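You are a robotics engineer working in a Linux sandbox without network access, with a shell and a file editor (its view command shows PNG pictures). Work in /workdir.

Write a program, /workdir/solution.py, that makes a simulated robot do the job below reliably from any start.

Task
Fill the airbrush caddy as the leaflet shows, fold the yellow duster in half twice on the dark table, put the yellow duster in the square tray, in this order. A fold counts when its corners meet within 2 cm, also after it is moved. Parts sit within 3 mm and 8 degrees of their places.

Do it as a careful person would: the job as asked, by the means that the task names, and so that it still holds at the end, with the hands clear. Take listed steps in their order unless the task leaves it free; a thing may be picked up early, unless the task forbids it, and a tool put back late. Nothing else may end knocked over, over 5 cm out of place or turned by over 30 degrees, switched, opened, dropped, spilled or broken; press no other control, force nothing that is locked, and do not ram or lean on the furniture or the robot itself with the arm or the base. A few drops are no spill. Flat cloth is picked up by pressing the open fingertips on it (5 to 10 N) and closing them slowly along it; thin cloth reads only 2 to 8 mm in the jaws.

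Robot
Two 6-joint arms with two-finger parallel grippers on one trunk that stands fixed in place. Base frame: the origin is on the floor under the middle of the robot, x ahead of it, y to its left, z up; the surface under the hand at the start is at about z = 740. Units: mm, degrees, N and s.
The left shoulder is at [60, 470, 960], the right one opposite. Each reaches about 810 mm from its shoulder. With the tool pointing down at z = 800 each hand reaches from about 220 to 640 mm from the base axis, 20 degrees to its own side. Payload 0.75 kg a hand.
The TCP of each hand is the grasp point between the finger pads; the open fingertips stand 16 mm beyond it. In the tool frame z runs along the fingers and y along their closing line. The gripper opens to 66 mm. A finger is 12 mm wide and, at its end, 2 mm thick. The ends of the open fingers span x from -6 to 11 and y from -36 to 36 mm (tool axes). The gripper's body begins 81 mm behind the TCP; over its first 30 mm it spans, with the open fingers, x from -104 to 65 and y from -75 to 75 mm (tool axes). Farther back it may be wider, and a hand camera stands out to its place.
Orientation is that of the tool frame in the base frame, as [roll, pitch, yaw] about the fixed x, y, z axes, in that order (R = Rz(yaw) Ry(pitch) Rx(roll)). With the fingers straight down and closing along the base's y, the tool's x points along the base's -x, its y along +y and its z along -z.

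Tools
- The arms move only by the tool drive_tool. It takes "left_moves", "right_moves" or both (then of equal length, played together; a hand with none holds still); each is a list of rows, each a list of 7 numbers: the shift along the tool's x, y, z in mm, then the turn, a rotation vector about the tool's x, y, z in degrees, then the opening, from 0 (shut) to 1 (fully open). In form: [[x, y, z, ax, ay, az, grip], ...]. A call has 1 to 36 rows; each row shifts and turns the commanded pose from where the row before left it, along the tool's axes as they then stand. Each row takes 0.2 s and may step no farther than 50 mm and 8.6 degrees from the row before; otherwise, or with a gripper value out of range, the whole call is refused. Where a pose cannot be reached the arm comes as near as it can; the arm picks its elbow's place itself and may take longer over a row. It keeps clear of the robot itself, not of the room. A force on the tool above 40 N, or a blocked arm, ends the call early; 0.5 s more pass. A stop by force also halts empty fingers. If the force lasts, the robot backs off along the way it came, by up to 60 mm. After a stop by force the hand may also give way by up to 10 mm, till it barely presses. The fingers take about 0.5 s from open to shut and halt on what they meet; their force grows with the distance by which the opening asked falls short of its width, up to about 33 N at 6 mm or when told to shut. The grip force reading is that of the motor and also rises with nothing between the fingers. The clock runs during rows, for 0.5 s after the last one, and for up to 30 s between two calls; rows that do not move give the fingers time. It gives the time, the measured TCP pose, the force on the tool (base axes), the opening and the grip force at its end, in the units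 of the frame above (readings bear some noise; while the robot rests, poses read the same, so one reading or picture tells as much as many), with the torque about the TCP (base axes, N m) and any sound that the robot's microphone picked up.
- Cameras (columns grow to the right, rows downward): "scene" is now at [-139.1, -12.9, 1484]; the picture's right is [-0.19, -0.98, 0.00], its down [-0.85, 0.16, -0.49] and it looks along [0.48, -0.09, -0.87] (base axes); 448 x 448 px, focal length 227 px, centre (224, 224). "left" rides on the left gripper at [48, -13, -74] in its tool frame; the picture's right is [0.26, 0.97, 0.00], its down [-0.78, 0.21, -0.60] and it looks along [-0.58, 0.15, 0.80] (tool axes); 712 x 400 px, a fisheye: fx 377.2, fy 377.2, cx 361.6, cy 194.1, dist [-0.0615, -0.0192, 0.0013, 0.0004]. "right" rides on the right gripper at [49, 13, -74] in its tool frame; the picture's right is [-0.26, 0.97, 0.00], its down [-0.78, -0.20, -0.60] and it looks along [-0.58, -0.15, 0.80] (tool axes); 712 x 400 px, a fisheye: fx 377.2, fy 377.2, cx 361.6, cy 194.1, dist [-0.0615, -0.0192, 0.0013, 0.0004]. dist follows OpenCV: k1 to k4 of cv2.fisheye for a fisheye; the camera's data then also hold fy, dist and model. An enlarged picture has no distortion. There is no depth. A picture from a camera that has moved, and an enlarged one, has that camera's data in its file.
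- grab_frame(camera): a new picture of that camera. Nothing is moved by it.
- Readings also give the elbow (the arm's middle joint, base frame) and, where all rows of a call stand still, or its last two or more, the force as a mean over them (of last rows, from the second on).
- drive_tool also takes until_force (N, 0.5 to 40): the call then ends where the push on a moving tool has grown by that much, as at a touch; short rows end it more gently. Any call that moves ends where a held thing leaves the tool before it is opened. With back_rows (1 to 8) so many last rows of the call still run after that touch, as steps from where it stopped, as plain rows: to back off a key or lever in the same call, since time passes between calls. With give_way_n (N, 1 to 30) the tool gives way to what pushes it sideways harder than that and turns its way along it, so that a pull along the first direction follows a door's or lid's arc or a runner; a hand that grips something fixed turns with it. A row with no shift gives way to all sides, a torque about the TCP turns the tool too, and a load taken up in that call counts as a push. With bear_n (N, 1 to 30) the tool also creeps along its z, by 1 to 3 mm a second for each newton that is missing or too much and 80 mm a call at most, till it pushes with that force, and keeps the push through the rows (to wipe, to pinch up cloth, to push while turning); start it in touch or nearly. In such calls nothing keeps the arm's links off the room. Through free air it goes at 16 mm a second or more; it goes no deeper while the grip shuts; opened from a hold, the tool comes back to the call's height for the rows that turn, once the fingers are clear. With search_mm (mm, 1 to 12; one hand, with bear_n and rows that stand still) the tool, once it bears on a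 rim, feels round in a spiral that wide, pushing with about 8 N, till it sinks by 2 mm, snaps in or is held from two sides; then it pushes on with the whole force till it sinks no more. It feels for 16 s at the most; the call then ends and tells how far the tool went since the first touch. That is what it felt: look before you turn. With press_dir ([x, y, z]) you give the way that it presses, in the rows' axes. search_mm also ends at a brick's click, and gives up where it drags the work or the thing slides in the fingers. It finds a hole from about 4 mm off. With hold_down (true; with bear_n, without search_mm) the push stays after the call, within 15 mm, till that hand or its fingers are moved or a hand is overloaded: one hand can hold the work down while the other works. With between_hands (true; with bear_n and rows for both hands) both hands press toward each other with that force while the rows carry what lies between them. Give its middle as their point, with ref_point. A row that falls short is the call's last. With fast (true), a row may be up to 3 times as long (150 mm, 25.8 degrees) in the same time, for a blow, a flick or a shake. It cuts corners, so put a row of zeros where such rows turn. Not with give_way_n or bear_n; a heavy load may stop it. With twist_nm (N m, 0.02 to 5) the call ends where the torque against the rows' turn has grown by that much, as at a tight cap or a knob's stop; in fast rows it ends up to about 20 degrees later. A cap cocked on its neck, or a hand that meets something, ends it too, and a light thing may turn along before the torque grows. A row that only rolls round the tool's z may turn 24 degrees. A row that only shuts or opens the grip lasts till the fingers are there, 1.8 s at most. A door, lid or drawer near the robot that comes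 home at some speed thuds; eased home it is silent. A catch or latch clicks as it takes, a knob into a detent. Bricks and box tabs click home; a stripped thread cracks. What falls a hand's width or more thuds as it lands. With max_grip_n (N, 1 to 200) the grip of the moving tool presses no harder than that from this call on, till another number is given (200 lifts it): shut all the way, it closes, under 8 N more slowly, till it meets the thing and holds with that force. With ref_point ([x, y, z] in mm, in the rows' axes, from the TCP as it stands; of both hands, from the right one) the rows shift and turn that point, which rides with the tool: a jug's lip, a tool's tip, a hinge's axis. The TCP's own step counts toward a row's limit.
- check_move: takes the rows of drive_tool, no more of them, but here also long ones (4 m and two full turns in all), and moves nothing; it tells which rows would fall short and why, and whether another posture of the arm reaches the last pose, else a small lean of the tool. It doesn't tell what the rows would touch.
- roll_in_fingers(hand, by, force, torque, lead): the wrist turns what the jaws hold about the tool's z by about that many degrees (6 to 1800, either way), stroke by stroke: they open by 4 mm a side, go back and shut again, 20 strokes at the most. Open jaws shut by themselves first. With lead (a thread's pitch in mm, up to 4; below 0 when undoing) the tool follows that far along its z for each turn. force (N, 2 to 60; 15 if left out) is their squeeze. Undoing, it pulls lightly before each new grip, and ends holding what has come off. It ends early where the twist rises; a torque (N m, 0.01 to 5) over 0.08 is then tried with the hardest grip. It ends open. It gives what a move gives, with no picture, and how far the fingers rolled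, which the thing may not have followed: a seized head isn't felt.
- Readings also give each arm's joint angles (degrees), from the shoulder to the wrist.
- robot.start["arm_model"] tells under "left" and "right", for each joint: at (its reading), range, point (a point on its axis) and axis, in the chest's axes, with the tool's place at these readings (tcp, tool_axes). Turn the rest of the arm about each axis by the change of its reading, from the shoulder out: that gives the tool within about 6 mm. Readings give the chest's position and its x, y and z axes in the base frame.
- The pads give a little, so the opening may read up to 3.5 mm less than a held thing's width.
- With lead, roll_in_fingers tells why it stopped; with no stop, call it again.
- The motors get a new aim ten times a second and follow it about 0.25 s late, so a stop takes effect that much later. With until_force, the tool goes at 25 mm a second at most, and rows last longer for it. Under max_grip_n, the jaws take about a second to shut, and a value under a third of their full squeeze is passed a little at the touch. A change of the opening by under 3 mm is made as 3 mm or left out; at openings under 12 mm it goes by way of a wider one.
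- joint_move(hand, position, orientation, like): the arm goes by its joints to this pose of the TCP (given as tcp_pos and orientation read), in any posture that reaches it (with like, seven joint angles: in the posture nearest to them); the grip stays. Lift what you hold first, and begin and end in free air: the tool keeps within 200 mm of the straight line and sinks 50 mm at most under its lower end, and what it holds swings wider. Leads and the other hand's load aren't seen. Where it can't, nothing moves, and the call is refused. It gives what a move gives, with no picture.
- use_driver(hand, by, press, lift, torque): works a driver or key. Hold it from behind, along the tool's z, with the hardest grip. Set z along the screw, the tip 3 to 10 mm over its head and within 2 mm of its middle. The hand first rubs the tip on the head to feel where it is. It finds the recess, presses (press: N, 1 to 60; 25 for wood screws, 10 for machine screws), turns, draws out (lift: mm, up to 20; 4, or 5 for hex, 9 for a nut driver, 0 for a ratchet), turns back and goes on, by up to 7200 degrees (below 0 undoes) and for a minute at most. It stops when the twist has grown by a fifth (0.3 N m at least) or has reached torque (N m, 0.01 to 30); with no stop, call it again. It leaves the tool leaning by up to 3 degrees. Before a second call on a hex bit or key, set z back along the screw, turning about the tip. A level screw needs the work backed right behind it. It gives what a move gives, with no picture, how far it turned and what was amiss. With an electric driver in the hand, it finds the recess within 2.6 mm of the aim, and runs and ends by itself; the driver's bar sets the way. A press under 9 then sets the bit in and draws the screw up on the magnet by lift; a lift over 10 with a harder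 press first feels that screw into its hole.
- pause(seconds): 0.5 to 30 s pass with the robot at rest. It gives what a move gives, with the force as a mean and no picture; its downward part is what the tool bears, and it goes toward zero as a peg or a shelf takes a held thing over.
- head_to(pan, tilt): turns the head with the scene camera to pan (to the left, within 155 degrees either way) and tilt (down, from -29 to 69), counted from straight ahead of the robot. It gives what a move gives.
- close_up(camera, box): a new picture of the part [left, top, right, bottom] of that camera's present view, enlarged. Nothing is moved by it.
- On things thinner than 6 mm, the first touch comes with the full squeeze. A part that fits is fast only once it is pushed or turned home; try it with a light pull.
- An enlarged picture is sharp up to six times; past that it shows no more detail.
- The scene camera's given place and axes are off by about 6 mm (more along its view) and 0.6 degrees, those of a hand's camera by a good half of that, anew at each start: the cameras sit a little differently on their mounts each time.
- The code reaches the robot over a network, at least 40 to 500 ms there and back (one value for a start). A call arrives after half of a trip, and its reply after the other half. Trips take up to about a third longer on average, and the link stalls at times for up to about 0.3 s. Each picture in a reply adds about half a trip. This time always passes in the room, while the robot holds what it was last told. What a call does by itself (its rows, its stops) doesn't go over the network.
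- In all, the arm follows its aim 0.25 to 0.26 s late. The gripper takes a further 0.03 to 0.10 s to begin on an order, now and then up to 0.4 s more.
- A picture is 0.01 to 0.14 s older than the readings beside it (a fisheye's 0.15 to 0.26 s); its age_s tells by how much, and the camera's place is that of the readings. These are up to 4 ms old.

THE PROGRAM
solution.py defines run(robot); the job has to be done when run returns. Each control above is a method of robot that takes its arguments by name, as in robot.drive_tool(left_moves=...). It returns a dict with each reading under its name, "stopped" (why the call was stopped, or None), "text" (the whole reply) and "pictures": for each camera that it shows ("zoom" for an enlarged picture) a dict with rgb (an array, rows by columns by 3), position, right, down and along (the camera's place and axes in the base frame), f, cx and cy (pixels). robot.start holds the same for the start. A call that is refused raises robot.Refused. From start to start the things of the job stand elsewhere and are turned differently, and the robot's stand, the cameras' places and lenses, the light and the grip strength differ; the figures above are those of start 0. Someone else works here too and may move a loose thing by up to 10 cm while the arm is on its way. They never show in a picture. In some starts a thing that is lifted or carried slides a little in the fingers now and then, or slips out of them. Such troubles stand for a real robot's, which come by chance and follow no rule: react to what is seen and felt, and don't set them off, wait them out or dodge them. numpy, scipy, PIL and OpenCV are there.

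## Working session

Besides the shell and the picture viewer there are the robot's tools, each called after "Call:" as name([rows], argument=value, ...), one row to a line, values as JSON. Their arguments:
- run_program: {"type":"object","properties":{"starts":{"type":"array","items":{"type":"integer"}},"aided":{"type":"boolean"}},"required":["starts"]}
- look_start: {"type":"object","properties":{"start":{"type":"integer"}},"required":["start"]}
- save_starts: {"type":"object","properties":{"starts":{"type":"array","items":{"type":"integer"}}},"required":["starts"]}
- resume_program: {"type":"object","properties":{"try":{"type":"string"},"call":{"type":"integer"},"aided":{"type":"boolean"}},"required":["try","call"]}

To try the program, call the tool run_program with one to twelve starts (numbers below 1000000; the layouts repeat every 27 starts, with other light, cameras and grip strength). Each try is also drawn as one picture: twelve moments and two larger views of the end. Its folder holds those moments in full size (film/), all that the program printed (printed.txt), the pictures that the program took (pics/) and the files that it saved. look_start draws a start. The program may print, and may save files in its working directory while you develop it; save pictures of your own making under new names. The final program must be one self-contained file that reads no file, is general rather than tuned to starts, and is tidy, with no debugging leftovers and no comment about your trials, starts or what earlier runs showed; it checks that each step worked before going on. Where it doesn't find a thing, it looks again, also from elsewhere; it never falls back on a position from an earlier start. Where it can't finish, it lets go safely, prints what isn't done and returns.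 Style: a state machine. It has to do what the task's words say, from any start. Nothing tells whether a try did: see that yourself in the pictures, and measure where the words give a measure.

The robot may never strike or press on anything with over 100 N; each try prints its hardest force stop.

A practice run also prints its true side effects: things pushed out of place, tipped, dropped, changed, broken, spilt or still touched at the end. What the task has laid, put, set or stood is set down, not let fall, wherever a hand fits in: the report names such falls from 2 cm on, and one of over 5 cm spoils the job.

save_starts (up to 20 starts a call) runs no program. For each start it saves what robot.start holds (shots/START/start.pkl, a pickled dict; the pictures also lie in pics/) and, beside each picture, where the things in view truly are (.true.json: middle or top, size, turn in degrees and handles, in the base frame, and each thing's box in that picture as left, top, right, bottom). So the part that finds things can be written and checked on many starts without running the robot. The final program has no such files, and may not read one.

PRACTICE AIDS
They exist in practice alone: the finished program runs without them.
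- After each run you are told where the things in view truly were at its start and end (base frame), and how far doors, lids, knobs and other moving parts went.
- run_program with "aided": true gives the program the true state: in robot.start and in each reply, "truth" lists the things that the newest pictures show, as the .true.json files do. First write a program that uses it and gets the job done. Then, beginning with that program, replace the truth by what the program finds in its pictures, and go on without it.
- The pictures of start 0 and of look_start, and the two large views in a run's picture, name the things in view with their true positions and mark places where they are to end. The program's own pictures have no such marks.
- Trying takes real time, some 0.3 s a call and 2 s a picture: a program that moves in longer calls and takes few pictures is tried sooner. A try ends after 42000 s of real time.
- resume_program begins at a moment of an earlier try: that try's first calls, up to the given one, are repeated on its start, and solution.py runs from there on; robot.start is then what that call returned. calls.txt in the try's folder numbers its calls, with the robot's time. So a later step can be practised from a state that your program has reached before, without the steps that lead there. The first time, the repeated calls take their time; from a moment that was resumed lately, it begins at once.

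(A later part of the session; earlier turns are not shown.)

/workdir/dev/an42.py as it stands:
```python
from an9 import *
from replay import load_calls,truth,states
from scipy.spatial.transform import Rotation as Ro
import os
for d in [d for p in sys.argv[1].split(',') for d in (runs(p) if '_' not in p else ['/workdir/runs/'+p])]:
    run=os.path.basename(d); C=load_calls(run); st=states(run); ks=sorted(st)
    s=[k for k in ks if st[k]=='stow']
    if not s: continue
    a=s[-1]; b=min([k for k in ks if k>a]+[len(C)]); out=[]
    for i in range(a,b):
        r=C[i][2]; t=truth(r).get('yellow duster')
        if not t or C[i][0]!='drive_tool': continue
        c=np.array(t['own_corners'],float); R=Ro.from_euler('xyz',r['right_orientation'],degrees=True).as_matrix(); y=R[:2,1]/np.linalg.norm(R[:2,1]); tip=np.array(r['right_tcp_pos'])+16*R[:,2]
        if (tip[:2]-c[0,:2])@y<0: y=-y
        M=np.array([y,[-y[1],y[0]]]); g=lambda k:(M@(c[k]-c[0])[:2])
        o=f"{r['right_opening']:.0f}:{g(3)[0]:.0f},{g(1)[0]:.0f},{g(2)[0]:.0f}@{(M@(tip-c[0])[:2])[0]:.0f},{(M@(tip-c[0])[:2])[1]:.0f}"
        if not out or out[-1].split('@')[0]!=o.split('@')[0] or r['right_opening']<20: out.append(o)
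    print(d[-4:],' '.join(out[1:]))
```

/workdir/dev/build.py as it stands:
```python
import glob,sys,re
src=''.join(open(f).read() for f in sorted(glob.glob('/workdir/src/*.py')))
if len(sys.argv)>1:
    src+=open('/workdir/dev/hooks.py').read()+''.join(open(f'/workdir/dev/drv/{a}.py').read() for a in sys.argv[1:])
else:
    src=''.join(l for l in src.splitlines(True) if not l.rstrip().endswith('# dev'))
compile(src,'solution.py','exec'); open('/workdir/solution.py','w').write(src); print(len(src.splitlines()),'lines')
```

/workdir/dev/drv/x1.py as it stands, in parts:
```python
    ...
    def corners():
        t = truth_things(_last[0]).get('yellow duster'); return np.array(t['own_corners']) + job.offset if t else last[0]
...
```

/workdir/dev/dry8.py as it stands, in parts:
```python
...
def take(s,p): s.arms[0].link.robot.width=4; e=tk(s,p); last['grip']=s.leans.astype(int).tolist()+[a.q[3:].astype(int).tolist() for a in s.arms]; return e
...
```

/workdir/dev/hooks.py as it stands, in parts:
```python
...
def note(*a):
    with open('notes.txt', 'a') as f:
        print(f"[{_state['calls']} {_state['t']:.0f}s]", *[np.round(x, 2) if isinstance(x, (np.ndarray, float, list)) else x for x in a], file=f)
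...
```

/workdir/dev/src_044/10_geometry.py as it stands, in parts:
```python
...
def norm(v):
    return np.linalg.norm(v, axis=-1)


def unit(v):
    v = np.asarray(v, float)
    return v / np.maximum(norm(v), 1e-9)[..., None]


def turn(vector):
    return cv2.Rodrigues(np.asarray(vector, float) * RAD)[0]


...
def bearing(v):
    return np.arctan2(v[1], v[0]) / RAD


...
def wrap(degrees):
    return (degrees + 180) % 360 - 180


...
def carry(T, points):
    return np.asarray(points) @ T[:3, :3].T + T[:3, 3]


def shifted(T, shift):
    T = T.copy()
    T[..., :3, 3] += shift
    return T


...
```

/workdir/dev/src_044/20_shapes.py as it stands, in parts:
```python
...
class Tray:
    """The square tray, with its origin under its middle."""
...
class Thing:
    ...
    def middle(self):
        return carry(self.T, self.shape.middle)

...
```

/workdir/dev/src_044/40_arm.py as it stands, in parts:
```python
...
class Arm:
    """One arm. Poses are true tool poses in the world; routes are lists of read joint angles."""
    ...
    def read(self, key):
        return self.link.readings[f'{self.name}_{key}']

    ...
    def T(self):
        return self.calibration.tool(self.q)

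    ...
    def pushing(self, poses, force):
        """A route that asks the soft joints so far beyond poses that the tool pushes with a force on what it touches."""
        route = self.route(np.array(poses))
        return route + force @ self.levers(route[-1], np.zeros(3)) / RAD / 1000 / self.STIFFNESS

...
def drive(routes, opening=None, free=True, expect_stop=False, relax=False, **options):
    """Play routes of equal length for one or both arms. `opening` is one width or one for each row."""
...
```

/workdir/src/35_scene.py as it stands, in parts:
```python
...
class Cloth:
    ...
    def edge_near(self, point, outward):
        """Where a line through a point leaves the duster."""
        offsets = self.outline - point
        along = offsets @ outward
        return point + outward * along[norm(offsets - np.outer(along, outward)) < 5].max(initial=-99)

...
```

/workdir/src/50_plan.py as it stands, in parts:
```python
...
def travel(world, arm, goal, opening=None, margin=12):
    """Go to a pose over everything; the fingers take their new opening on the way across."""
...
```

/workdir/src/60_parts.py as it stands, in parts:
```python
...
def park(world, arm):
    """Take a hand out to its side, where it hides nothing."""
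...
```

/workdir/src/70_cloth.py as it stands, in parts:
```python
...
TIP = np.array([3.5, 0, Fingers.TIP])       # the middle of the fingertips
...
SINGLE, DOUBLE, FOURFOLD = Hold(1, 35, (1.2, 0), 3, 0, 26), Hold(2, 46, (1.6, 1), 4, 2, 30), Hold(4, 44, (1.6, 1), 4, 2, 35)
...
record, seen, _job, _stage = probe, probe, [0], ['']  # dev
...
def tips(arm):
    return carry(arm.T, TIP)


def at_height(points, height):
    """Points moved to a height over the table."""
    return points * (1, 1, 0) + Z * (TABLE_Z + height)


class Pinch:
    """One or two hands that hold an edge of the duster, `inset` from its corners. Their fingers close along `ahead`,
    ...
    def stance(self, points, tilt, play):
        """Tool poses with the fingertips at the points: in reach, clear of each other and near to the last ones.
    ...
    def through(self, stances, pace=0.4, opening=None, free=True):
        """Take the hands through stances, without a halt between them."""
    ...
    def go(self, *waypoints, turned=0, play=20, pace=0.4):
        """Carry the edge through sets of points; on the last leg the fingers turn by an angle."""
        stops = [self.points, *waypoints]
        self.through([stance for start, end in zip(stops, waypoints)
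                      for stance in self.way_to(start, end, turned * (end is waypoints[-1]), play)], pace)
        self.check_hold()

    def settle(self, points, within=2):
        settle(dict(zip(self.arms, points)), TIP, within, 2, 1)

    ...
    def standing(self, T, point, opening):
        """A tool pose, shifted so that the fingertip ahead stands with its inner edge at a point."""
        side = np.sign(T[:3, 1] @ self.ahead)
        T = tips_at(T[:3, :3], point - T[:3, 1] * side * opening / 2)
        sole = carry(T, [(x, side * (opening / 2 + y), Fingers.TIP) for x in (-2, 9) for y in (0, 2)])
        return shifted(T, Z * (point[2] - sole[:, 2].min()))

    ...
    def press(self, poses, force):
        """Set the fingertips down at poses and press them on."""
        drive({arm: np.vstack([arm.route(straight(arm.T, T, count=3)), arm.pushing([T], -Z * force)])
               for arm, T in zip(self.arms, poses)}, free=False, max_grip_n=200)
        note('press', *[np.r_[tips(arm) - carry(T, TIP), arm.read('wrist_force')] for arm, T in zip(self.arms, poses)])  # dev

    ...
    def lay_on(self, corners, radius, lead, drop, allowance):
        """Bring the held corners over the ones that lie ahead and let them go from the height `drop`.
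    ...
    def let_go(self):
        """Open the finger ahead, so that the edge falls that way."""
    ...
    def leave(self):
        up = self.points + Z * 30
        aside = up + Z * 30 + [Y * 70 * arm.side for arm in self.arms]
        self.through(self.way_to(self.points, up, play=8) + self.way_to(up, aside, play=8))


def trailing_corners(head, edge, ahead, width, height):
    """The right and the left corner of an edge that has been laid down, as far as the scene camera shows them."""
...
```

View /workdir/dev/a.png

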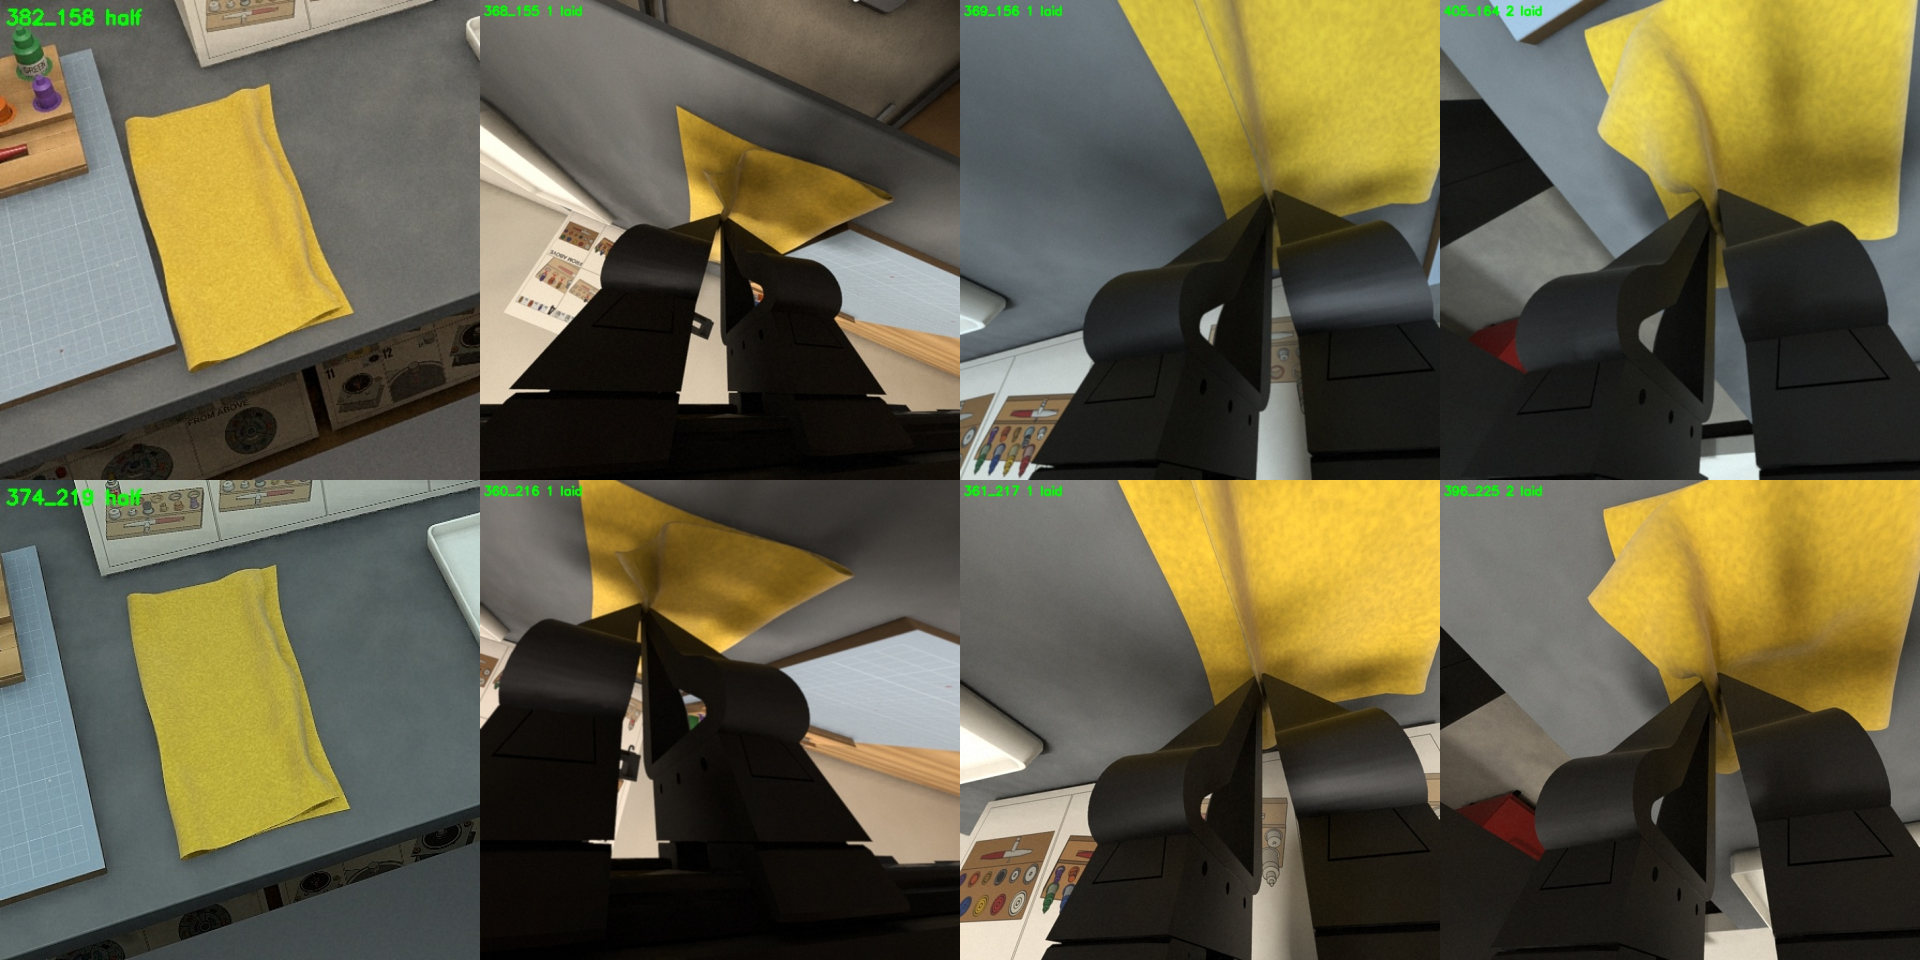

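```bash
cd /workdir/dev; python an42.py 043,044 | cut -c1-420; grep -n "class Tray" -A22 ../src/20_shapes.py; grep -n "class Cloth" -A75 ../src/35_scene.py
```

```text
1705 44:13,5,7@119,59 9:14,6,7@106,52 4:14,10,13@120,41 4:13,11,13@106,64 4:13,12,12@92,73 4:13,11,11@87,69 4:11,12,13@100,61 4:13,15,16@114,62 44:13,13,14@127,60
1710 44:12,2,7@110,70 43:13,3,8@110,71 7:13,2,7@84,77 3:13,3,7@77,85 3:13,2,7@65,88 3:13,3,8@59,90 3:12,2,7@55,87 3:6,3,6@57,91 3:6,4,8@70,90 44:6,3,7@83,93
1739 44:14,2,4@119,59 43:14,2,4@116,57 3:15,2,5@92,61 3:14,2,11@99,58 3:15,4,13@95,62 3:15,4,14@90,66 3:15,2,13@84,65 3:11,2,14@87,68 3:11,4,16@99,62 44:11,4,11@111,64
1744 44:13,3,7@113,54 44:13,4,8@119,55 3:14,4,6@104,44 3:14,3,5@106,44 3:14,2,5@97,59 3:14,1,5@87,64 3:14,2,5@86,63 3:12,2,4@91,63 3:12,3,5@103,61 44:13,3,6@116,63
1773 44:13,9,11@119,60 44:14,10,12@121,60 8:13,10,11@99,65 5:14,12,16@105,59 5:14,13,17@103,61 5:13,13,16@94,65 5:14,13,16@92,61 5:12,12,15@95,57 5:14,17,20@106,58 44:15,16,20@120,56
1774 44:16,12,13@114,62 44:15,12,13@113,62 3:17,12,13@99,66 3:16,11,13@98,66 3:15,11,13@97,66 3:16,12,13@91,65 3:17,12,13@87,63 3:15,13,14@91,63 3:14,13,14@102,59 44:15,14,15@114,61
1802 44:12,1,7@118,54 4:12,0,6@95,72 3:12,0,6@96,72 3:12,-0,6@92,72 3:12,-0,6@86,73 3:12,-1,4@85,69 3:13,0,4@94,63 3:13,1,5@103,64 44:13,0,4@115,65
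1806 44:13,4,3@114,67 44:12,3,2@111,66 4:14,4,7@93,61 3:14,4,7@95,59 3:13,6,8@84,65 3:13,6,8@80,65 3:14,6,7@75,64 3:8,12,11@85,64 3:8,12,12@97,64 44:9,12,10@110,65
1810 44:13,4,8@109,72 44:13,5,8@110,72 3:15,4,7@96,71 3:15,5,7@98,69 3:16,4,8@90,74 3:15,3,7@79,77 3:15,3,7@74,74 3:7,2,6@83,73 3:7,2,6@94,71 43:7,2,5@108,73
1835 44:10,10,11@110,70 44:9,10,11@111,71 6:10,10,11@92,71 5:11,12,13@93,71 4:11,12,13@87,76 3:11,12,13@77,76 3:10,11,12@71,72 3:9,15,17@83,70 3:9,16,17@96,66 44:9,16,17@109,67
1843 44:16,9,5@119,62 44:15,9,5@118,61 7:16,8,5@98,62 4:17,9,1@87,77 4:16,9,-1@80,79 4:16,9,-1@74,80 4:16,8,-1@69,76 4:13,11,4@78,77 4:14,12,6@90,72 44:14,11,6@104,72
1858 44:8,7,11@111,73 7:9,8,12@93,62 7:8,12,18@97,62 7:9,13,19@102,61 44:9,12,17@115,60 66:9,12,17@122,65 44:9,12,17@113,62 44:9,12,18@109,63 7:9,13,18@93,66 6:9,15,22@93,69 6:9,16,24@95,68 44:9,15,23@106,67 66:9,15,23@120,72 44:9,15,23@111,71 44:9,15,22@110,69 44:9,15,23@110,69 44:9,15,22@109,68 7:9,15,22@93,70 3:8,15,22@90,69 3:8,17,24@79,74 3:8,16,22@70,77 3:9,16,23@70,73 3:4,17,24@76,73 3:2,16,24@87,72 44:3,17,24
0010 44:13,2,6@123,51 44:14,3,7@124,51 8:14,3,5@103,49 3:13,2,7@106,50 3:13,2,6@89,73 3:13,2,7@78,77 3:14,2,6@74,75 3:3,2,6@85,72 3:3,3,8@96,68 44:4,3,8@109,67
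0042 44:9,-2,1@107,61 44:9,-2,2@109,61 4:9,-2,2@76,78 3:9,-1,2@76,80 3:8,-1,2@72,80 3:9,-2,2@63,80 3:9,-2,2@63,78 3:4,2,4@75,74 3:3,2,4@86,70 44:3,1,3@98,71
0070 44:15,5,9@116,64 44:16,6,10@114,63 3:16,6,9@92,72 3:15,6,9@93,69 3:15,7,9@82,73 3:16,7,10@77,74 3:16,7,8@77,66 3:15,4,5@83,70 3:14,4,7@93,72 44:15,4,6@107,74
0111 44:13,3,8@124,42 44:13,3,7@124,42 3:14,3,7@111,34 3:14,3,6@114,34 3:14,4,7@104,55 3:14,3,8@100,58 3:13,2,6@93,57 3:13,2,6@100,52 3:13,3,7@109,52 44:13,3,7@120,52
0115 44:11,2,4@118,50 44:11,3,5@117,51 4:12,3,4@107,32 3:13,3,3@106,37 3:13,2,3@94,64 3:12,1,2@86,70 3:13,0,2@84,68 3:8,1,1@92,63 3:7,1,2@101,62 44:7,1,1@114,62
0144 44:13,4,8@121,60 44:14,4,8@119,60 3:14,4,7@106,60 3:14,4,7@104,61 3:14,3,8@95,65 3:14,4,7@90,66 3:14,3,7@85,61 3:12,3,6@96,56 3:12,4,6@105,53 44:12,3,6@118,54
0174 44:7,4,16@97,61 44:7,5,16@100,60 44:7,5,17@101,63 5:8,4,21@79,68 5:8,8,23@79,69 4:7,7,22@66,74 4:6,6,21@61,75 4:7,6,21@61,73 4:2,12,26@63,77 4:3,13,29@79,71 44:4,12,27@92,75 44:4,13,28@160,79
0202 44:13,0,2@124,48 44:14,1,2@123,46 6:13,-0,0@96,55 3:14,2,2@91,67 3:13,3,3@75,83 3:14,2,2@64,87 3:13,3,1@57,84 3:5,5,3@73,78 3:4,5,5@82,76 44:4,4,4@93,75
0233 44:11,-1,1@113,50 44:12,-1,1@116,51 4:13,-4,-2@77,77 4:12,-5,-3@74,80 4:11,-7,-4@66,85 4:11,-7,-5@55,89 4:11,-6,-4@56,87 4:6,-5,-2@64,80 4:6,-5,-2@71,79 44:6,-5,-1@85,80
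0262 44:20,20,13@120,64 44:20,20,14@120,64 4:20,21,16@111,63 4:19,23,16@114,58 4:20,25,19@112,63 4:20,26,18@96,70 4:20,26,18@90,71 4:6,17,8@95,60 3:16,29,20@119,54 44:16,28,21@132,56
0290 44:13,10,8@114,57 44:13,9,7@112,55 3:15,8,7@106,39 3:14,7,7@107,31 3:16,9,8@102,39 3:15,8,7@99,40 3:16,8,8@95,40 3:7,6,5@92,52 3:6,6,5@104,46 44:7,6,6@116,48
0318 44:16,7,7@116,72 7:16,7,7@99,78 3:15,10,11@86,94 3:15,11,10@78,95 3:14,11,10@62,95 3:15,12,9@57,88 3:8,20,20@86,75 3:8,21,22@99,71 44:8,19,19@112,71
205:class Tray:
206-    """The square tray, with its origin under its middle."""
207-    HALF, RIM, FLOOR = 100.0, 22.0, 4.0
208-    middle, reach = Z * 11, 142
209-
210-    def __init__(self):
211-        self.outside = Block((-self.HALF, -self.HALF, 0), (self.HALF, self.HALF, self.RIM))
212-        self.hollow = Block((4 - self.HALF, 4 - self.HALF, self.FLOOR), (self.HALF - 4, self.HALF - 4, 500))
213-
214-    def distance(self, points):
215-        return np.maximum(self.outside.distance(points), -self.hollow.distance(points))
216-
217-    def edges(self, eye, step):
218-        return self.outside.edges(eye, step)
219-
220-
221-CADDY, TRAY = Caddy(), Tray()
222-BOARD = Block((-170, -150, -10), (170, 150, 0))
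223-BOARD_FROM_CADDY = pose(position=(-91, 0, 0))
224-
225-
226-class Fingers:
227-    """Both fingers at one opening, in the tool frame."""
332:class Cloth:
333-    """The duster's outline and corners as a view shows them, taken to lie at one height."""
334-
335-    def __init__(self, view, height=TABLE_Z + 1):
336-        rim, self.area = yellow_outline(view, (150, -800), (850, 700), height)
337-        if self.area < 6000:
338-            raise Trouble('the duster is not seen')
339-        self.whole = view.covers(view.project(rim), 6).all()
340-        self.middle = rim.mean(0)
341-        self.outline = rim + unit(rim - self.middle) * 0.5
342-        self.heading = (cv2.minAreaRect(np.float32(rim[:, :2]))[2] + 45) % 90 - 45
343-        self.size = np.ptp(rim @ turn(Z * self.heading), axis=0)[:2]
344-        # Near right, far right, far left, near left.
345-        self.corners = np.array([self.outline[np.argmax(self.outline @ towards(self.heading + diagonal))]
346-                                 for diagonal in (-135, -45, 45, 135)])
347-        self.span = (1, -1, -1, 1) @ self.corners / 2       # from the far edge to the near one
348-        self.width = norm(self.corners[3] - self.corners[0])
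349-
350-    @property
351-    def folds(self):
352-        """How many folds the outline's size tells of; None where it fits no number."""
353-        for folds, size in enumerate(((262, 262), (262, 132), (135, 135))):
354-            if abs(self.size - size).max() < 30 and self.area > 0.8 * self.size.prod():
355-                return folds
356-        return None
357-
358-    def notch(self, corner):
359-        """The width of the step that the outline has at a corner where the layers' own corners do not meet."""
360-        hull = np.sort(cv2.convexHull(np.float32(self.outline[:, :2]), returnPoints=False).ravel())
361-        widths = [0]
362-        for stretch, end in zip(np.split(self.outline, hull)[1:], self.outline[np.roll(hull, -1)]):
363-            chord = end - stretch[0]
364-            depth = norm(np.cross(stretch - end, unit(chord))).max()
365-            if depth > max(6.5, 0.18 * norm(chord)) and norm(end - chord / 2 - self.corners[corner]) < 50:
366-                widths.append(norm(chord))
367-        return max(widths)
368-
369-    def edge_near(self, point, outward):
370-        """Where a line through a point leaves the duster."""
371-        offsets = self.outline - point
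372-        along = offsets @ outward
373-        return point + outward * along[norm(offsets - np.outer(along, outward)) < 5].max(initial=-99)
374-
375-    def landmark(self):
376-        smooth = sum(np.roll(self.outline, k, 0) for k in range(-2, 3))[::4] / 5
377-        return Thing('duster', Flat(smooth - self.middle), pose(position=self.middle), spread([1.5, 1.5, 1], 0.3))
378-
379-
380-def find_tray(view):
381-    """The tray, as a light square on dark ground."""
382-    low, step, half = np.array([150, -800]), 4.0, 42
383-    flat, covered = view.from_above(low, (850, 700), TABLE_Z + 12, step)
384-    image = tones(flat) - view.balance
385-    light = np.clip(image[..., 0] - 2 * abs(image[..., 2] - 0.12) + 0.25, 0, 0.4) / 0.4
386-    cells = np.dstack(np.meshgrid(*[np.arange(-half, half + 1) * step] * 2, [0], indexing='ij'))
387-    best = (-1, None)
388-    for heading in range(-45, 45, 5):
389-        out = abs(cells @ turn(Z * heading)).max(-1)
390-        inside, border = np.float32(out < 92), np.float32((out > 108) & (out < 120))
391-        score = (cv2.filter2D(np.float32(light * covered), -1, inside / inside.sum())
392-                 - cv2.filter2D(np.float32(np.where(covered, light, 0.7)), -1, border / border.sum()))
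393-        cell = np.unravel_index(score.argmax(), score.shape)
394-        if score[cell] > best[0]:
395-            best = (score[cell], pose(turn(Z * heading), (*(low + np.array(cell) * step), TABLE_Z)))
396-    note('tray match', best[0], best[1][:3, 3])  # dev
397-    if best[0] < 0.5:
398-        raise Trouble('the tray is not seen')
399-    tray = Thing('tray', TRAY, best[1])
400-    found = search(tray, view, spread([4, 4, 0.3], [0.1, 0.1, 2]))
401-    return tray.at(found.T) if found.found > 0.5 else tray
```

```bash
cd /workdir; ls dev/src_0* -d; for d in dev/src_0*; do grep -H "Pinch(world, SINGLE" $d/70_cloth.py | cut -c1-170; done; cat dev/dry8.py; cat dev/an40.py
```

```text
dev/src_026
dev/src_028
dev/src_029
dev/src_030
dev/src_031
dev/src_036
dev/src_038
dev/src_039
dev/src_040
dev/src_041
dev/src_043
dev/src_044
dev/src_041/70_cloth.py:    pinch = Pinch(world, SINGLE, {left: -1, right: 1}, (1, -1), (20, 4), unit(duster.span), 44)
dev/src_043/70_cloth.py:    pinch = Pinch(world, SINGLE, {left: -1, right: 1}, (1, -1), (20, 4), unit(duster.span), 44)
dev/src_044/70_cloth.py:    pinch = Pinch(world, SINGLE, {left: -1, right: 1}, (1, -1), (20, 4), unit(duster.span), 44)
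from fake import *
CENTRES={0:(422,-174),1:(472,-124),2:(472,-74),3:(472,-174),4:(422,-74),5:(522,-24),6:(422,-24),8:(522,26),9:(472,-24),10:(522,-124),18:(422,27),21:(422,-124),26:(522,-124)}
RealCloth=Cloth
def fake_cloth(c,sx,sy,h=-1.3):
    d=object.__new__(RealCloth); k=np.array([(-1,-1,0),(1,-1,0),(1,1,0),(-1,1,0)])*(sx/2,sy/2,0)@turn(Z*h).T+(*c,741); d.corners=k; d.middle=k.mean(0); d.area=sx*sy; d.whole=True; d.size=np.array([sx,sy])
    d.outline=np.vstack([np.linspace(k[i],k[(i+1)%4],200) for i in range(4)]); d.heading=h; d.span=(1,-1,-1,1)@k/2; d.width=norm(k[3]-k[0]); return d
for k in('probe','mark','dump','save_job','record','seen','keep'): G[k]=lambda *a,**k:None
last={}
def cc(view,near,out,reach=0):
    if view is not None and view.hand is not None:
        arm=last['arm']; loc=carry(inverse(view.T),near); off=np.arctan2(norm(loc[:2]),loc[2]); L=arm.lens
        uv=unit(loc[:2])*off*(1+np.polyval([*L['dist'][::-1],0],off**2))*L['f']+(L['cx'],L['cy']); last.setdefault('v',[]).append(int(uv[1]))
    last['c']=near; return near
G['cloth_corner']=cc; G['cloth_rim']=lambda v,e,r=0:e[None]; Head.glance=lambda s,p:type('V',(),dict(hand=None))()
lk=Arm.look
def look(s,p): last['arm']=s; return lk(s,p)
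Arm.look=look
lg,tk=Pinch.let_go,Pinch.take
def let(s): last['att']=s.attitudes.ravel().astype(int).tolist(); lg(s); s.arms[0].link.robot.width=0.
def take(s,p): s.arms[0].link.robot.width=4; e=tk(s,p); last['grip']=s.leans.astype(int).tolist()+[a.q[3:].astype(int).tolist() for a in s.arms]; return e
Pinch.let_go,Pinch.take=let,take
def lo(s,t):
    for a in s.arms: park(s.world,a)
Job.look_over=lo
import traceback
def after(s,t,state): out.append(f"FAIL {t} "+' '.join(x.name+str(x.lineno) for x in traceback.extract_tb(t.__traceback__)[2:7])); print(out[-1]); [park(None,a) for a in s.arms]; return s.see_duster
Job.after=after
exec(sys.argv[1]) if len(sys.argv)>1 else 0
for n,c in CENTRES.items():
    if len(sys.argv)>2 and str(n) not in sys.argv[2].split(','): continue
    open('notes.txt','w'); t0=time.time()
    f=Fake('005_start6'); job=Job(f); job.world=w=World(pose(None,(c[0]+130,c[1]+314,750))); tray=Thing('tray',TRAY,pose(None,(c[0],c[1]-271,740))); G['find_tray']=lambda v:tray
    for name in Job.PARTS: w.parts[name]=Thing(name,shape_of(name),w.place(name))
    job.placed=list(Job.PARTS)
    for a in job.arms: park(None,a); a.calibrated=True
    y=np.clip(-160,c[1]-271+141,c[1]+163-139)+66; x=max(c[0]-25,422); out=[]; y2=np.clip(-60,c[1]-271+220,c[1]+163-105)
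    seq=[fake_cloth((c[0]+12,c[1]+27) if n==26 else c,263,260),fake_cloth((x,y),260,133,0),fake_cloth((max(c[0]-167+35,335)+67,y),135,133,0),fake_cloth((c[0],c[1]-271),135,135)]
    def nxt(v):
        if 'grip' in last: out.append(f"{last['grip']}{last.get('att')} v{last.get('v')}")
        last.clear(); return seq.pop(0)
    G['Cloth']=nxt
    G['_job'][0]=job; G['_n'][0]=n; job.run(job.see_duster)
    print(n,c,' | '.join(out).replace(', ',','),round(f.t),round(time.time()-t0),flush=True)
from an9 import *
for d in runs(sys.argv[1]):
    R=recs(d); out=[]
    for r in R:
        c=r['c']; t=r['tag']
        if c is None: continue
        if t in('half','2 taken','2 towed','2 half down','2 laid','2 left'):
            w=lambda a:'('+','.join(f'{x:.0f}' for x in a)+')'
            out.append(f"{t[-5:]} n{w(c[2]-c[1])}f{w(c[3]-c[0])}")
    print(d[-4:],' '.join(out))
```

```bash
cd /workdir/dev; python an42.py 038,039,040,041,042 2>/dev/null | python -c "
import sys,re
for l in sys.stdin:
    p=l.split(); T=[tuple(map(float,re.split('[:,@]',x))) for x in p[1:]]
    if not T: continue
    held=[t for t in T if t[0]<20]
    if len(held)<5: continue
    a=T[0]; b=T[-1]; s=held[1]; r0=held[-3]; r1=held[-2]
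    print(p[0],'jaws',[int(t[0]) for t in held],'start',a[1:4],'scoop',[int(s[i]-a[i]) for i in(1,2,3)],'swing',[int(r0[i]-s[i]) for i in(1,2,3)],'rim',[int(r1[i]-r0[i]) for i in(1,2,3)],'total',[int(b[i]-a[i]) for i in(1,2,3)])
"
```

```text
5529 jaws [8, 7, 7, 7, 3, 3, 3] start (12.0, 6.0, 14.0) scoop [0, 0, -1] swing [2, 2, 1] rim [-11, -3, -5] total [1, 9, 5]
5561 jaws [4, 4, 4, 4, 4, 4, 4] start (12.0, 5.0, 2.0) scoop [2, 0, 2] swing [0, 1, 0] rim [-2, 6, 6] total [1, 9, 10]
5562 jaws [11, 10, 10, 10, 10, 10, 10] start (4.0, 2.0, 8.0) scoop [0, 6, 9] swing [-1, 0, -1] rim [-3, 3, 0] total [-1, 17, 16]
5596 jaws [3, 3, 3, 3, 3, 3, 3] start (14.0, 10.0, 7.0) scoop [0, 2, 2] swing [0, 0, -4] rim [-3, 0, -1] total [-2, 4, -1]
5635 jaws [9, 8, 4, 4, 4, 4, 4] start (9.0, 5.0, 10.0) scoop [2, 3, 4] swing [-2, 5, 4] rim [-8, -4, -8] total [-1, 10, 7]
5655 jaws [8, 8, 8, 8, 4, 4, 4] start (11.0, 13.0, 12.0) scoop [0, 2, 2] swing [-1, 7, 7] rim [-8, -4, -2] total [-1, 13, 14]
5695 jaws [4, 4, 4, 4, 4, 4, 4] start (12.0, 2.0, 3.0) scoop [1, 1, 4] swing [-1, -1, -3] rim [-7, 0, -2] total [-7, 0, 1]
5702 jaws [8, 3, 3, 3, 3, 3, 3] start (12.0, 6.0, 10.0) scoop [0, 1, 0] swing [1, 1, -1] rim [-7, -1, -3] total [-5, 3, -2]
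5742 jaws [3, 3, 3, 3, 3, 3, 3] start (13.0, 6.0, 8.0) scoop [0, 2, 4] swing [0, 0, -2] rim [-9, -2, -4] total [-1, 7, 5]
5772 jaws [3, 3, 3, 3, 3, 3, 3] start (10.0, 10.0, 12.0) scoop [-1, 2, 6] swing [0, -1, -1] rim [-2, 4, 5] total [-3, 6, 9]
5804 jaws [4, 3, 3, 3, 3, 3, 3] start (5.0, 0.0, 10.0) scoop [0, 2, 5] swing [-1, -1, 0] rim [-3, 1, 0] total [-4, 3, 3]
5823 jaws [3, 3, 3, 3, 3, 3, 3] start (14.0, 11.0, 11.0) scoop [0, 1, 2] swing [0, 0, -4] rim [-4, -1, 1] total [-3, 2, 2]
5853 jaws [8, 3, 3, 3, 3, 3, 3] start (13.0, 1.0, 3.0) scoop [1, 0, -1] swing [0, 0, 0] rim [-3, 0, -1] total [-2, 1, 0]
5885 jaws [3, 3, 3, 3, 3, 3, 3] start (18.0, 13.0, 13.0) scoop [0, 2, 12] swing [3, 2, 4] rim [-10, -3, -3] total [-3, 5, 9]
5917 jaws [4, 4, 4, 3, 3, 3, 3] start (12.0, 4.0, 9.0) scoop [1, -1, -1] swing [-1, -1, -2] rim [-4, 0, 0] total [-5, -2, -3]
5949 jaws [4, 4, 4, 4, 3, 3, 3] start (12.0, -3.0, -3.0) scoop [4, 1, -3] swing [-1, 0, 0] rim [-6, -2, -2] total [-3, -2, -5]
6010 jaws [4, 3, 3, 3, 3, 3, 3] start (14.0, 15.0, 22.0) scoop [1, 3, -4] swing [0, 0, -1] rim [-2, 4, 4] total [-2, 7, 0]
6068 jaws [4, 4, 4, 4, 4, 4, 4] start (13.0, 3.0, 7.0) scoop [1, 0, -1] swing [0, -1, 1] rim [-1, 0, -1] total [0, -1, -1]
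6099 jaws [7, 3, 3, 3, 3, 3, 3] start (12.0, 0.0, 2.0) scoop [1, 0, 0] swing [0, -1, 0] rim [0, 1, 1] total [1, 0, 1]
6105 jaws [4, 3, 3, 3, 3, 3, 3] start (15.0, 32.0, 12.0) scoop [0, -5, -6] swing [0, -6, 0] rim [-4, 4, 3] total [-5, -6, -3]
6135 jaws [9, 6, 6, 6, 5, 5, 6] start (14.0, 0.0, 3.0) scoop [0, 1, 10] swing [0, -1, -1] rim [-1, 0, 2] total [0, 1, 11]
6182 jaws [7, 6, 6, 6, 6, 6, 6] start (12.0, 4.0, 9.0) scoop [2, 2, 2] swing [0, 3, 3] rim [-6, 2, 8] total [2, 14, 19]
6202 jaws [8, 7, 7, 7, 3, 3, 3] start (13.0, 15.0, 10.0) scoop [2, 1, 3] swing [1, -1, 1] rim [-4, 0, 0] total [-1, 0, 4]
6220 jaws [4, 3, 3, 3, 3, 3, 3] start (13.0, 1.0, 6.0) scoop [3, 1, 0] swing [0, -1, -1] rim [-1, 0, -3] total [2, 0, -4]
6253 jaws [4, 3, 3, 3, 3, 3, 3] start (15.0, -1.0, 6.0) scoop [1, 1, 1] swing [-1, -2, -3] rim [1, 1, 0] total [0, 1, 0]
6268 jaws [3, 3, 3, 3, 3, 3, 3] start (13.0, -0.0, 2.0) scoop [0, 2, -2] swing [-2, 1, 0] rim [-6, 0, 2] total [-8, 3, 0]
6300 jaws [6, 3, 3, 3, 3, 3, 3] start (17.0, 6.0, -1.0) scoop [0, -1, 2] swing [1, 1, -1] rim [-5, 1, 1] total [-4, 1, 2]
6329 jaws [5, 3, 3, 3, 3, 3, 3] start (14.0, 2.0, 6.0) scoop [0, 0, -1] swing [-2, -2, -3] rim [-4, 0, -1] total [-5, -1, -2]
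6363 jaws [6, 3, 3, 3, 3, 3, 3] start (13.0, -6.0, -5.0) scoop [2, -1, -4] swing [1, -1, 0] rim [-5, -1, 2] total [-3, -3, -3]
6392 jaws [7, 3, 3, 3, 3, 3, 3] start (14.0, 10.0, 8.0) scoop [2, 1, 4] swing [0, 0, 0] rim [-4, 0, 1] total [-2, 2, 6]
6423 jaws [8, 3, 3, 3, 3, 3, 3] start (13.0, 8.0, 8.0) scoop [4, 0, -2] swing [0, -1, -2] rim [-9, -4, -4] total [-2, -2, -4]
6426 jaws [6, 3, 3, 3, 3, 3, 3] start (14.0, 4.0, 3.0) scoop [0, -1, -4] swing [1, 0, -2] rim [-13, -1, 0] total [-11, -2, -6]
6461 jaws [4, 3, 3, 3, 3, 3, 3] start (19.0, 1.0, -6.0) scoop [-1, 2, 0] swing [-5, 0, -3] rim [-4, -2, 0] total [-11, 1, -1]
6481 jaws [6, 4, 4, 4, 4, 4, 4] start (11.0, 12.0, 19.0) scoop [0, 7, 6] swing [-1, 2, 2] rim [-8, 0, -2] total [-8, 9, 7]
6509 jaws [7, 3, 3, 3, 3, 3, 3] start (28.0, 7.0, 11.0) scoop [-1, 2, 5] swing [0, 0, 0] rim [-12, 0, -1] total [-14, 1, 4]
6537 jaws [3, 3, 3, 3, 3, 3, 3] start (10.0, 14.0, 15.0) scoop [3, 2, 8] swing [-2, 1, -2] rim [2, 0, 1] total [3, 4, 4]
6566 jaws [6, 3, 3, 3, 3, 3, 3] start (14.0, 10.0, 12.0) scoop [3, 0, 13] swing [-1, 1, -6] rim [-3, 0, 5] total [1, 4, 15]
6595 jaws [8, 3, 3, 3, 3, 3, 3] start (13.0, 10.0, 13.0) scoop [2, 0, 0] swing [1, -2, -5] rim [-16, 0, 0] total [-12, -2, -5]
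6628 jaws [4, 3, 3, 3, 3, 3, 3] start (26.0, 14.0, 9.0) scoop [-1, -2, 2] swing [0, 3, 2] rim [-19, -4, -3] total [-14, 4, 7]
6656 jaws [4, 3, 3, 3, 3, 3, 3] start (5.0, 12.0, 25.0) scoop [0, 2, -1] swing [1, -1, -2] rim [-4, 1, 2] total [-3, 3, 1]
6684 jaws [8, 7, 7, 8, 7, 7, 8, 7, 7, 7, 4, 4, 4, 4, 4, 4] start (11.0, 12.0, 17.0) scoop [1, 0, 0] swing [3, 3, 4] rim [-3, 0, 0] total [1, 4, 5]
6713 jaws [8, 5, 5, 5, 5, 5, 5] start (15.0, 13.0, 9.0) scoop [0, 0, 8] swing [0, 0, 0] rim [-2, 2, 0] total [-2, 1, 8]
6745 jaws [4, 4, 4, 4, 4, 4, 4] start (9.0, 13.0, 15.0) scoop [0, 1, 1] swing [0, -1, -2] rim [-1, 1, -1] total [0, 2, 0]
6773 jaws [3, 3, 3, 3, 3, 3, 3] start (12.0, 19.0, 20.0) scoop [2, 0, -3] swing [0, -2, -1] rim [-6, -1, 1] total [-5, -3, -2]
6802 jaws [7, 4, 4, 4, 4, 4, 4] start (12.0, 11.0, 16.0) scoop [2, -1, 0] swing [1, 0, -1] rim [-11, 1, 0] total [-8, 0, 1]
```

```bash
cd /workdir/dev; cat > drv/v.py <<'EOF'
_V = dict(f1='', st='')
def _stretch(self, points):
    widths, points = np.linspace(20, 38, 12), at_height(points, 2)
    poses = np.array([self.standing(T, point + self.ahead * widths[0] / 2, widths[0]) for T, point in zip(self.stance(points, 0, 6), points)])
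    self.through([shifted(poses, Z * 12)], 0.2, widths[0])
    self.press(poses, 3.5)
    shares = np.linspace(0, 1, len(widths))
    drive({arm: arm.pushing([shifted(T, (outward * 30 + self.ahead * 9) * share) for share in shares], outward * 2 - Z * 3.5)
           for arm, T, outward in zip(self.arms, poses, self.outward)}, widths, False)
    note('stroked', *[np.r_[tips(arm) - carry(T, TIP), arm.read('wrist_force')] for arm, T in zip(self.arms, poses)])
    self.through([shifted(self.poses, Z * 22)], 0.2)
def _astride(world, right, points, outward):
    p = Pinch(world, SINGLE, {right: 1}, (-1,), (-4,), -X)
    for point, out in zip(points[::-1], outward[::-1]):
        widths, point = np.linspace(40, Arm.WIDEST, 9), at_height(point[None], 2)
        p.attitudes = None
        T = p.standing(p.stance(point, 0, 0)[0], point[0] + p.ahead * widths[0] / 2, widths[0])
        if norm(tips(right) - point[0]) > 150 and 0: travel(world, right, shifted(T, Z * 40), widths[0])
        p.through([shifted(T, Z * 40)[None]], 0.5, widths[0])
        p.through([shifted(T, Z * 9)[None]], 0.2)
        p.settle(point + Z * 9)
        p.press([T], 3)
        drive({right: right.pushing([shifted(T, out * (w - widths[0]) / 2) for w in widths], -Z * 3)}, widths, False)
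        note('stroked', np.r_[tips(right) - carry(T, TIP), right.read('wrist_force')])
        p.through([shifted(p.poses, Z * 30)], 0.2)
    p.leave()
def fold_once(world, head, left, right):
    duster, hang = world.duster, 238
    length, width = norm(duster.span), duster.width
    pinch = Pinch(world, SINGLE, {left: -1, right: 1}, (1, -1), (20, 4), unit(duster.span), 28 if _V['f1'] == 'C' else 44)
    pinch.take(duster.corners[[3, 0]])
    edge = np.array([max(world.table_edge + 12 + width / 2, 422),
                     np.clip(-160, world.tray.middle[1] + 141, world.board_edge - 8 - length / 2), 0])
    spokes, turned = np.outer((-1, 1), X) * pinch.span / 2, wrap(-90 - bearing(pinch.ahead))
    high = at_height(edge - Y * 15, length)
    pinch.go(at_height(pinch.points, 110), high - X * 40 + Y * 60 + spokes @ turn(-Z * turned).T, high + spokes, turned=turned)
    way = [(5, hang), (45, hang - 22), (57, hang - 32), (length / 2 + 8, hang - length / 2 + 6)]
    pinch.go(*[at_height(edge + Y * behind + spokes, height) for behind, height in way], pace=0.3)
    record(_job[0], '1 half down')
    laid = pinch.lay_on(trailing_corners(head, edge, -Y, width, 1), length / 2, lead=16, drop=20, allowance=np.array([(3, 13, 0), (3, 4, 0)]))
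    record(_job[0], '1 left')
    if _V['f1'] == 'A': _stretch(pinch, laid + pinch.ahead * 4)
    pinch.leave()
    if _V['f1'] == 'B':
        park(world, left); _astride(world, right, laid + pinch.ahead * 14 + pinch.outward * 6, pinch.outward)
def stow(world, right):
    tray, duster = world.tray, world.duster
    pinch = Pinch(world, FOURFOLD, {right: -1}, (1,), (0,), -unit(duster.span))
    pinch.take(duster.edge_near(duster.corners.mean(0), pinch.ahead)[None])
    turned = (bearing(tray.T[:3, 0]) - bearing(pinch.ahead) + 45) % 90 - 135
    radius, ahead = norm(duster.span) / 2 - FOURFOLD.tab + 4, pinch.ahead
    if _V['st'] == 'hang':
        pinch.go(at_height(pinch.points - ahead * 25, 70), at_height(pinch.points - ahead * 70, 135), pace=0.3)
        ahead = turn(Z * turned) @ ahead
        start = tray.middle - ahead * 78
        pinch.go(at_height(start, 135)[None], turned=turned, pace=0.35)
        record(_job[0], '3 hung')
        pinch.go(*[at_height(start + ahead * a, h)[None] for a, h in ((6, 106), (45, 86))], pace=0.2)
        pinch.go(at_height(start + ahead * 85, 55)[None], pace=0.2)
        goal = at_height(tray.middle + pinch.ahead * radius, Tray.FLOOR + 16)[None]
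    else:
        for third in (1, 2, 3):
            spoke = turn(Z * turned * third / 3) @ ahead * (radius + 12 + 10 * third)
            pinch.go(at_height(duster.middle + spoke, 24 + 12 * third)[None], turned=turned / 3, pace=0.25)
        goal = at_height(tray.middle + pinch.ahead * radius, Tray.FLOOR + 16)[None]
        pinch.go(at_height(goal - pinch.ahead * 40, 66), pace=0.3)
    pinch.go(goal, play=12, pace=0.25)
    record(_job[0], '3 laid')
    pinch.let_go()
    pinch.leave()
def variant(n):
    i = n // 27 - 252
    _V['f1'], _V['st'] = 'ABC'[i % 3], ('hang', 'high')[i % 2]
    note('VARIANT', str(_V))
EOF
cat fake.py | head -30; python build.py util c11 v; for f in A B C; do for s in hang high; do [ $f != A -a $s = high ] && continue; echo $f $s; python dry8.py "Pinch.left_behind=lambda *a:0; View.visible=lambda s,p,o:np.ones(len(p),bool); G['_V'].update(f1='$f',st='$s')" 0,8,18,26 | cut -c1-330; done; done
```

```text
import pickle,json,sys,os,time
os.environ.setdefault('OPENBLAS_NUM_THREADS','1')
os.makedirs('/tmp/fake',exist_ok=True); os.chdir('/tmp/fake'); open('notes.txt','w')
G={}; exec(compile(open('/workdir/solution.py').read(),'/workdir/solution.py','exec'),G); globals().update(G)
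class Fake:
    class Refused(Exception): pass
    def __init__(s,run):
        n=int(run.split('start')[1])%27; s.tiles=pickle.load(open(f'/workdir/dev/cache/{run}.pkl','rb'))[0]; s.k=-1
        s.start=pickle.load(open(f'/workdir/shots/{n}/start.pkl','rb')); s.r={k:v for k,v in s.start.items() if k!='pictures'}; s.aim={}; s.t=0; s.width=10; s.pics=0
        s.truth=[t for c in('scene','left','right') for t in json.load(open(f'/workdir/shots/{n}/pics/000_{c}.true.json'))['things']]
    def put(s,h,T):
        c=Chain(1 if h=='left' else -1); s.aim[h]=T; q=c.joints(T); assert abs(c.forward(q)-T).max()<8,('reach',q)
        old=np.delete(s.r[h+'_joint angles'],2); w=np.array([.3,.7,.5,.25,.15,.35]); b=np.array([0,1.2,.5,0,0,0])
        s.r[h+'_joint angles']=np.insert(np.clip(old,q+b-w,q+b+w),2,0)
    def rep(s,**k): return dict(s.r,stopped=None,text='',time_s=s.t,truth=s.truth,**k)
    def joint_move(s,hand,position,orientation,like=None): s.t+=2; s.put(hand,pose(Rotation.from_euler('xyz',orientation,degrees=True).as_matrix(),position)); return s.rep()
    def head_to(s,**k): return s.rep()
    def grab_frame(s,camera): return s.rep(pictures=s.start['pictures'])
    def close_up(s,camera,box):
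        if camera=='scene': s.k+=1; return s.rep(pictures={'zoom':s.tiles[s.k%6]})
        s.pics+=1; s.t+=.5; return s.rep(pictures={'zoom':dict(s.start['pictures'][camera],rgb=np.zeros((712,712,3),'u1'),cx=356,cy=356)})
    def drive_tool(s,**k):
        for h in('left','right'):
            rows=k.get(h+'_moves',[]); assert len(rows)<=36
            for r in rows:
                assert norm(r[:3])<=50 and norm(r[3:6])<=8.6
                s.put(h,s.aim[h]@pose(turn(r[3:6]),r[:3])); s.r[h+'_opening']=r[6]*66 or s.width
        s.t+=.2*max(len(k.get(h+'_moves',[])) for h in('left','right'))+.8
        return s.rep()
real=G['_search']
3039 lines
A hang
0 (422, -174) [20,0,[10,46,-35],[-2,32,133]][24,-16,4,0] v[-29,188,166] | [-4,[-17,33,161]][-4,0] v[218,196] | [0,[9,81,-50]][0,0] vNone 255 8
FAIL a pose is out of reach fold_once3007 _stretch2976 through2272 route1351
8 (522, 26) FAIL a pose is out of reach fold_once3007 _stretch2976 through2272 route1351 | [16,4,[17,40,-63],[-4,68,143]][24,-8,24,8] v[-34,183,188] | [-4,[-12,45,151]][-4,0] v[218,224] | [16,[17,72,-54]][16,0] vNone 246 7
FAIL a pose is out of reach fold_once3007 _stretch2973 pushing1447 route1351
18 (422, 27) FAIL a pose is out of reach fold_once3007 _stretch2973 pushing1447 route1351 | [16,4,[18,29,-57],[-4,58,153]][16,-4,8,4] v[-33,183,160] | [-4,[-16,40,162]][-4,0] v[218,196] | [4,[11,84,-45]][4,0] vNone 243 7
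FAIL the hands do not reach the duster fold_once3007 _stretch2969 stance2261
26 (522, -124) FAIL the hands do not reach the duster fold_once3007 _stretch2969 stance2261 | [20,4,[15,50,-52],[-5,53,134]][28,-24,12,4] v[-31,183,165] | [-4,[-13,37,148]][-4,0] v[218,196] | [4,[9,82,-53]][4,0] vNone 238 7
A high
0 (422, -174) [20,0,[10,46,-35],[-2,32,133]][24,-16,4,0] v[-29,188,166] | [-4,[-17,33,161]][-4,0] v[218,196] | [0,[9,81,-50]][0,0] vNone 257 8
FAIL a pose is out of reach fold_once3007 _stretch2976 through2272 route1351
8 (522, 26) FAIL a pose is out of reach fold_once3007 _stretch2976 through2272 route1351 | [16,4,[17,40,-63],[-4,68,143]][24,-8,24,8] v[-34,183,188] | [-4,[-12,45,151]][-4,0] v[218,224] | [16,[17,72,-54]][16,0] vNone 245 8
FAIL a pose is out of reach fold_once3007 _stretch2973 pushing1447 route1351
18 (422, 27) FAIL a pose is out of reach fold_once3007 _stretch2973 pushing1447 route1351 | [16,4,[18,29,-57],[-4,58,153]][16,-4,8,4] v[-33,183,160] | [-4,[-16,40,162]][-4,0] v[218,196] | [4,[11,84,-45]][4,0] vNone 242 9
FAIL the hands do not reach the duster fold_once3007 _stretch2969 stance2261
26 (522, -124) FAIL the hands do not reach the duster fold_once3007 _stretch2969 stance2261 | [20,4,[15,50,-52],[-5,53,134]][28,-24,12,4] v[-31,183,165] | [-4,[-13,37,148]][-4,0] v[218,196] | [4,[9,82,-53]][4,0] vNone 239 8
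B hang
0 (422, -174) [20,0,[10,46,-35],[-2,32,133]][24,-16,4,0] v[-29,188,166] | [-4,[-17,33,161]][-4,0] v[218,196] | [0,[9,81,-50]][0,0] vNone 281 9
FAIL the hands do not reach the duster fold_once3010 _astride2982 stance2261
8 (522, 26) FAIL the hands do not reach the duster fold_once3010 _astride2982 stance2261 | [16,4,[17,40,-63],[-4,68,143]][24,-8,24,8] v[-34,183,188] | [-4,[-12,45,151]][-4,0] v[218,224] | [16,[17,72,-54]][16,0] vNone 245 9
18 (422, 27) [16,4,[18,29,-57],[-4,58,153]][16,-4,8,4] v[-33,183,160] | [-4,[-16,40,162]][-4,0] v[218,196] | [4,[11,84,-45]][4,0] vNone 285 9
FAIL a pose is out of reach fold_once3010 _astride2988 pushing1447 route1351
26 (522, -124) FAIL a pose is out of reach fold_once3010 _astride2988 pushing1447 route1351 | [20,4,[15,50,-52],[-5,53,134]][28,-24,12,4] v[-31,183,165] | [-4,[-13,37,148]][-4,0] v[218,196] | [4,[9,82,-53]][4,0] vNone 259 6
C hang
0 (422, -174) [20,0,[11,44,-37],[-2,31,131]][20,-16,8,0] v[10,156,157] | [-4,[-17,33,161]][-4,0] v[218,196] | [0,[9,81,-50]][0,0] vNone 246 8
8 (522, 26) [16,4,[18,39,-66],[-4,65,142]][20,-8,28,8] v[8,153,184] | [-4,[-12,45,151]][-4,0] v[218,224] | [16,[17,72,-54]][16,0] vNone 248 9
18 (422, 27) [16,4,[20,28,-60],[-4,56,152]][16,-4,12,4] v[8,153,155] | [-4,[-16,40,162]][-4,0] v[218,196] | [4,[11,84,-45]][4,0] vNone 248 9
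26 (522, -124) [20,4,[16,48,-54],[-5,52,133]][28,-20,16,4] v[9,154,142] | [-4,[-13,37,148]][-4,0] v[218,196] | [4,[9,82,-53]][4,0] vNone 246 9
```

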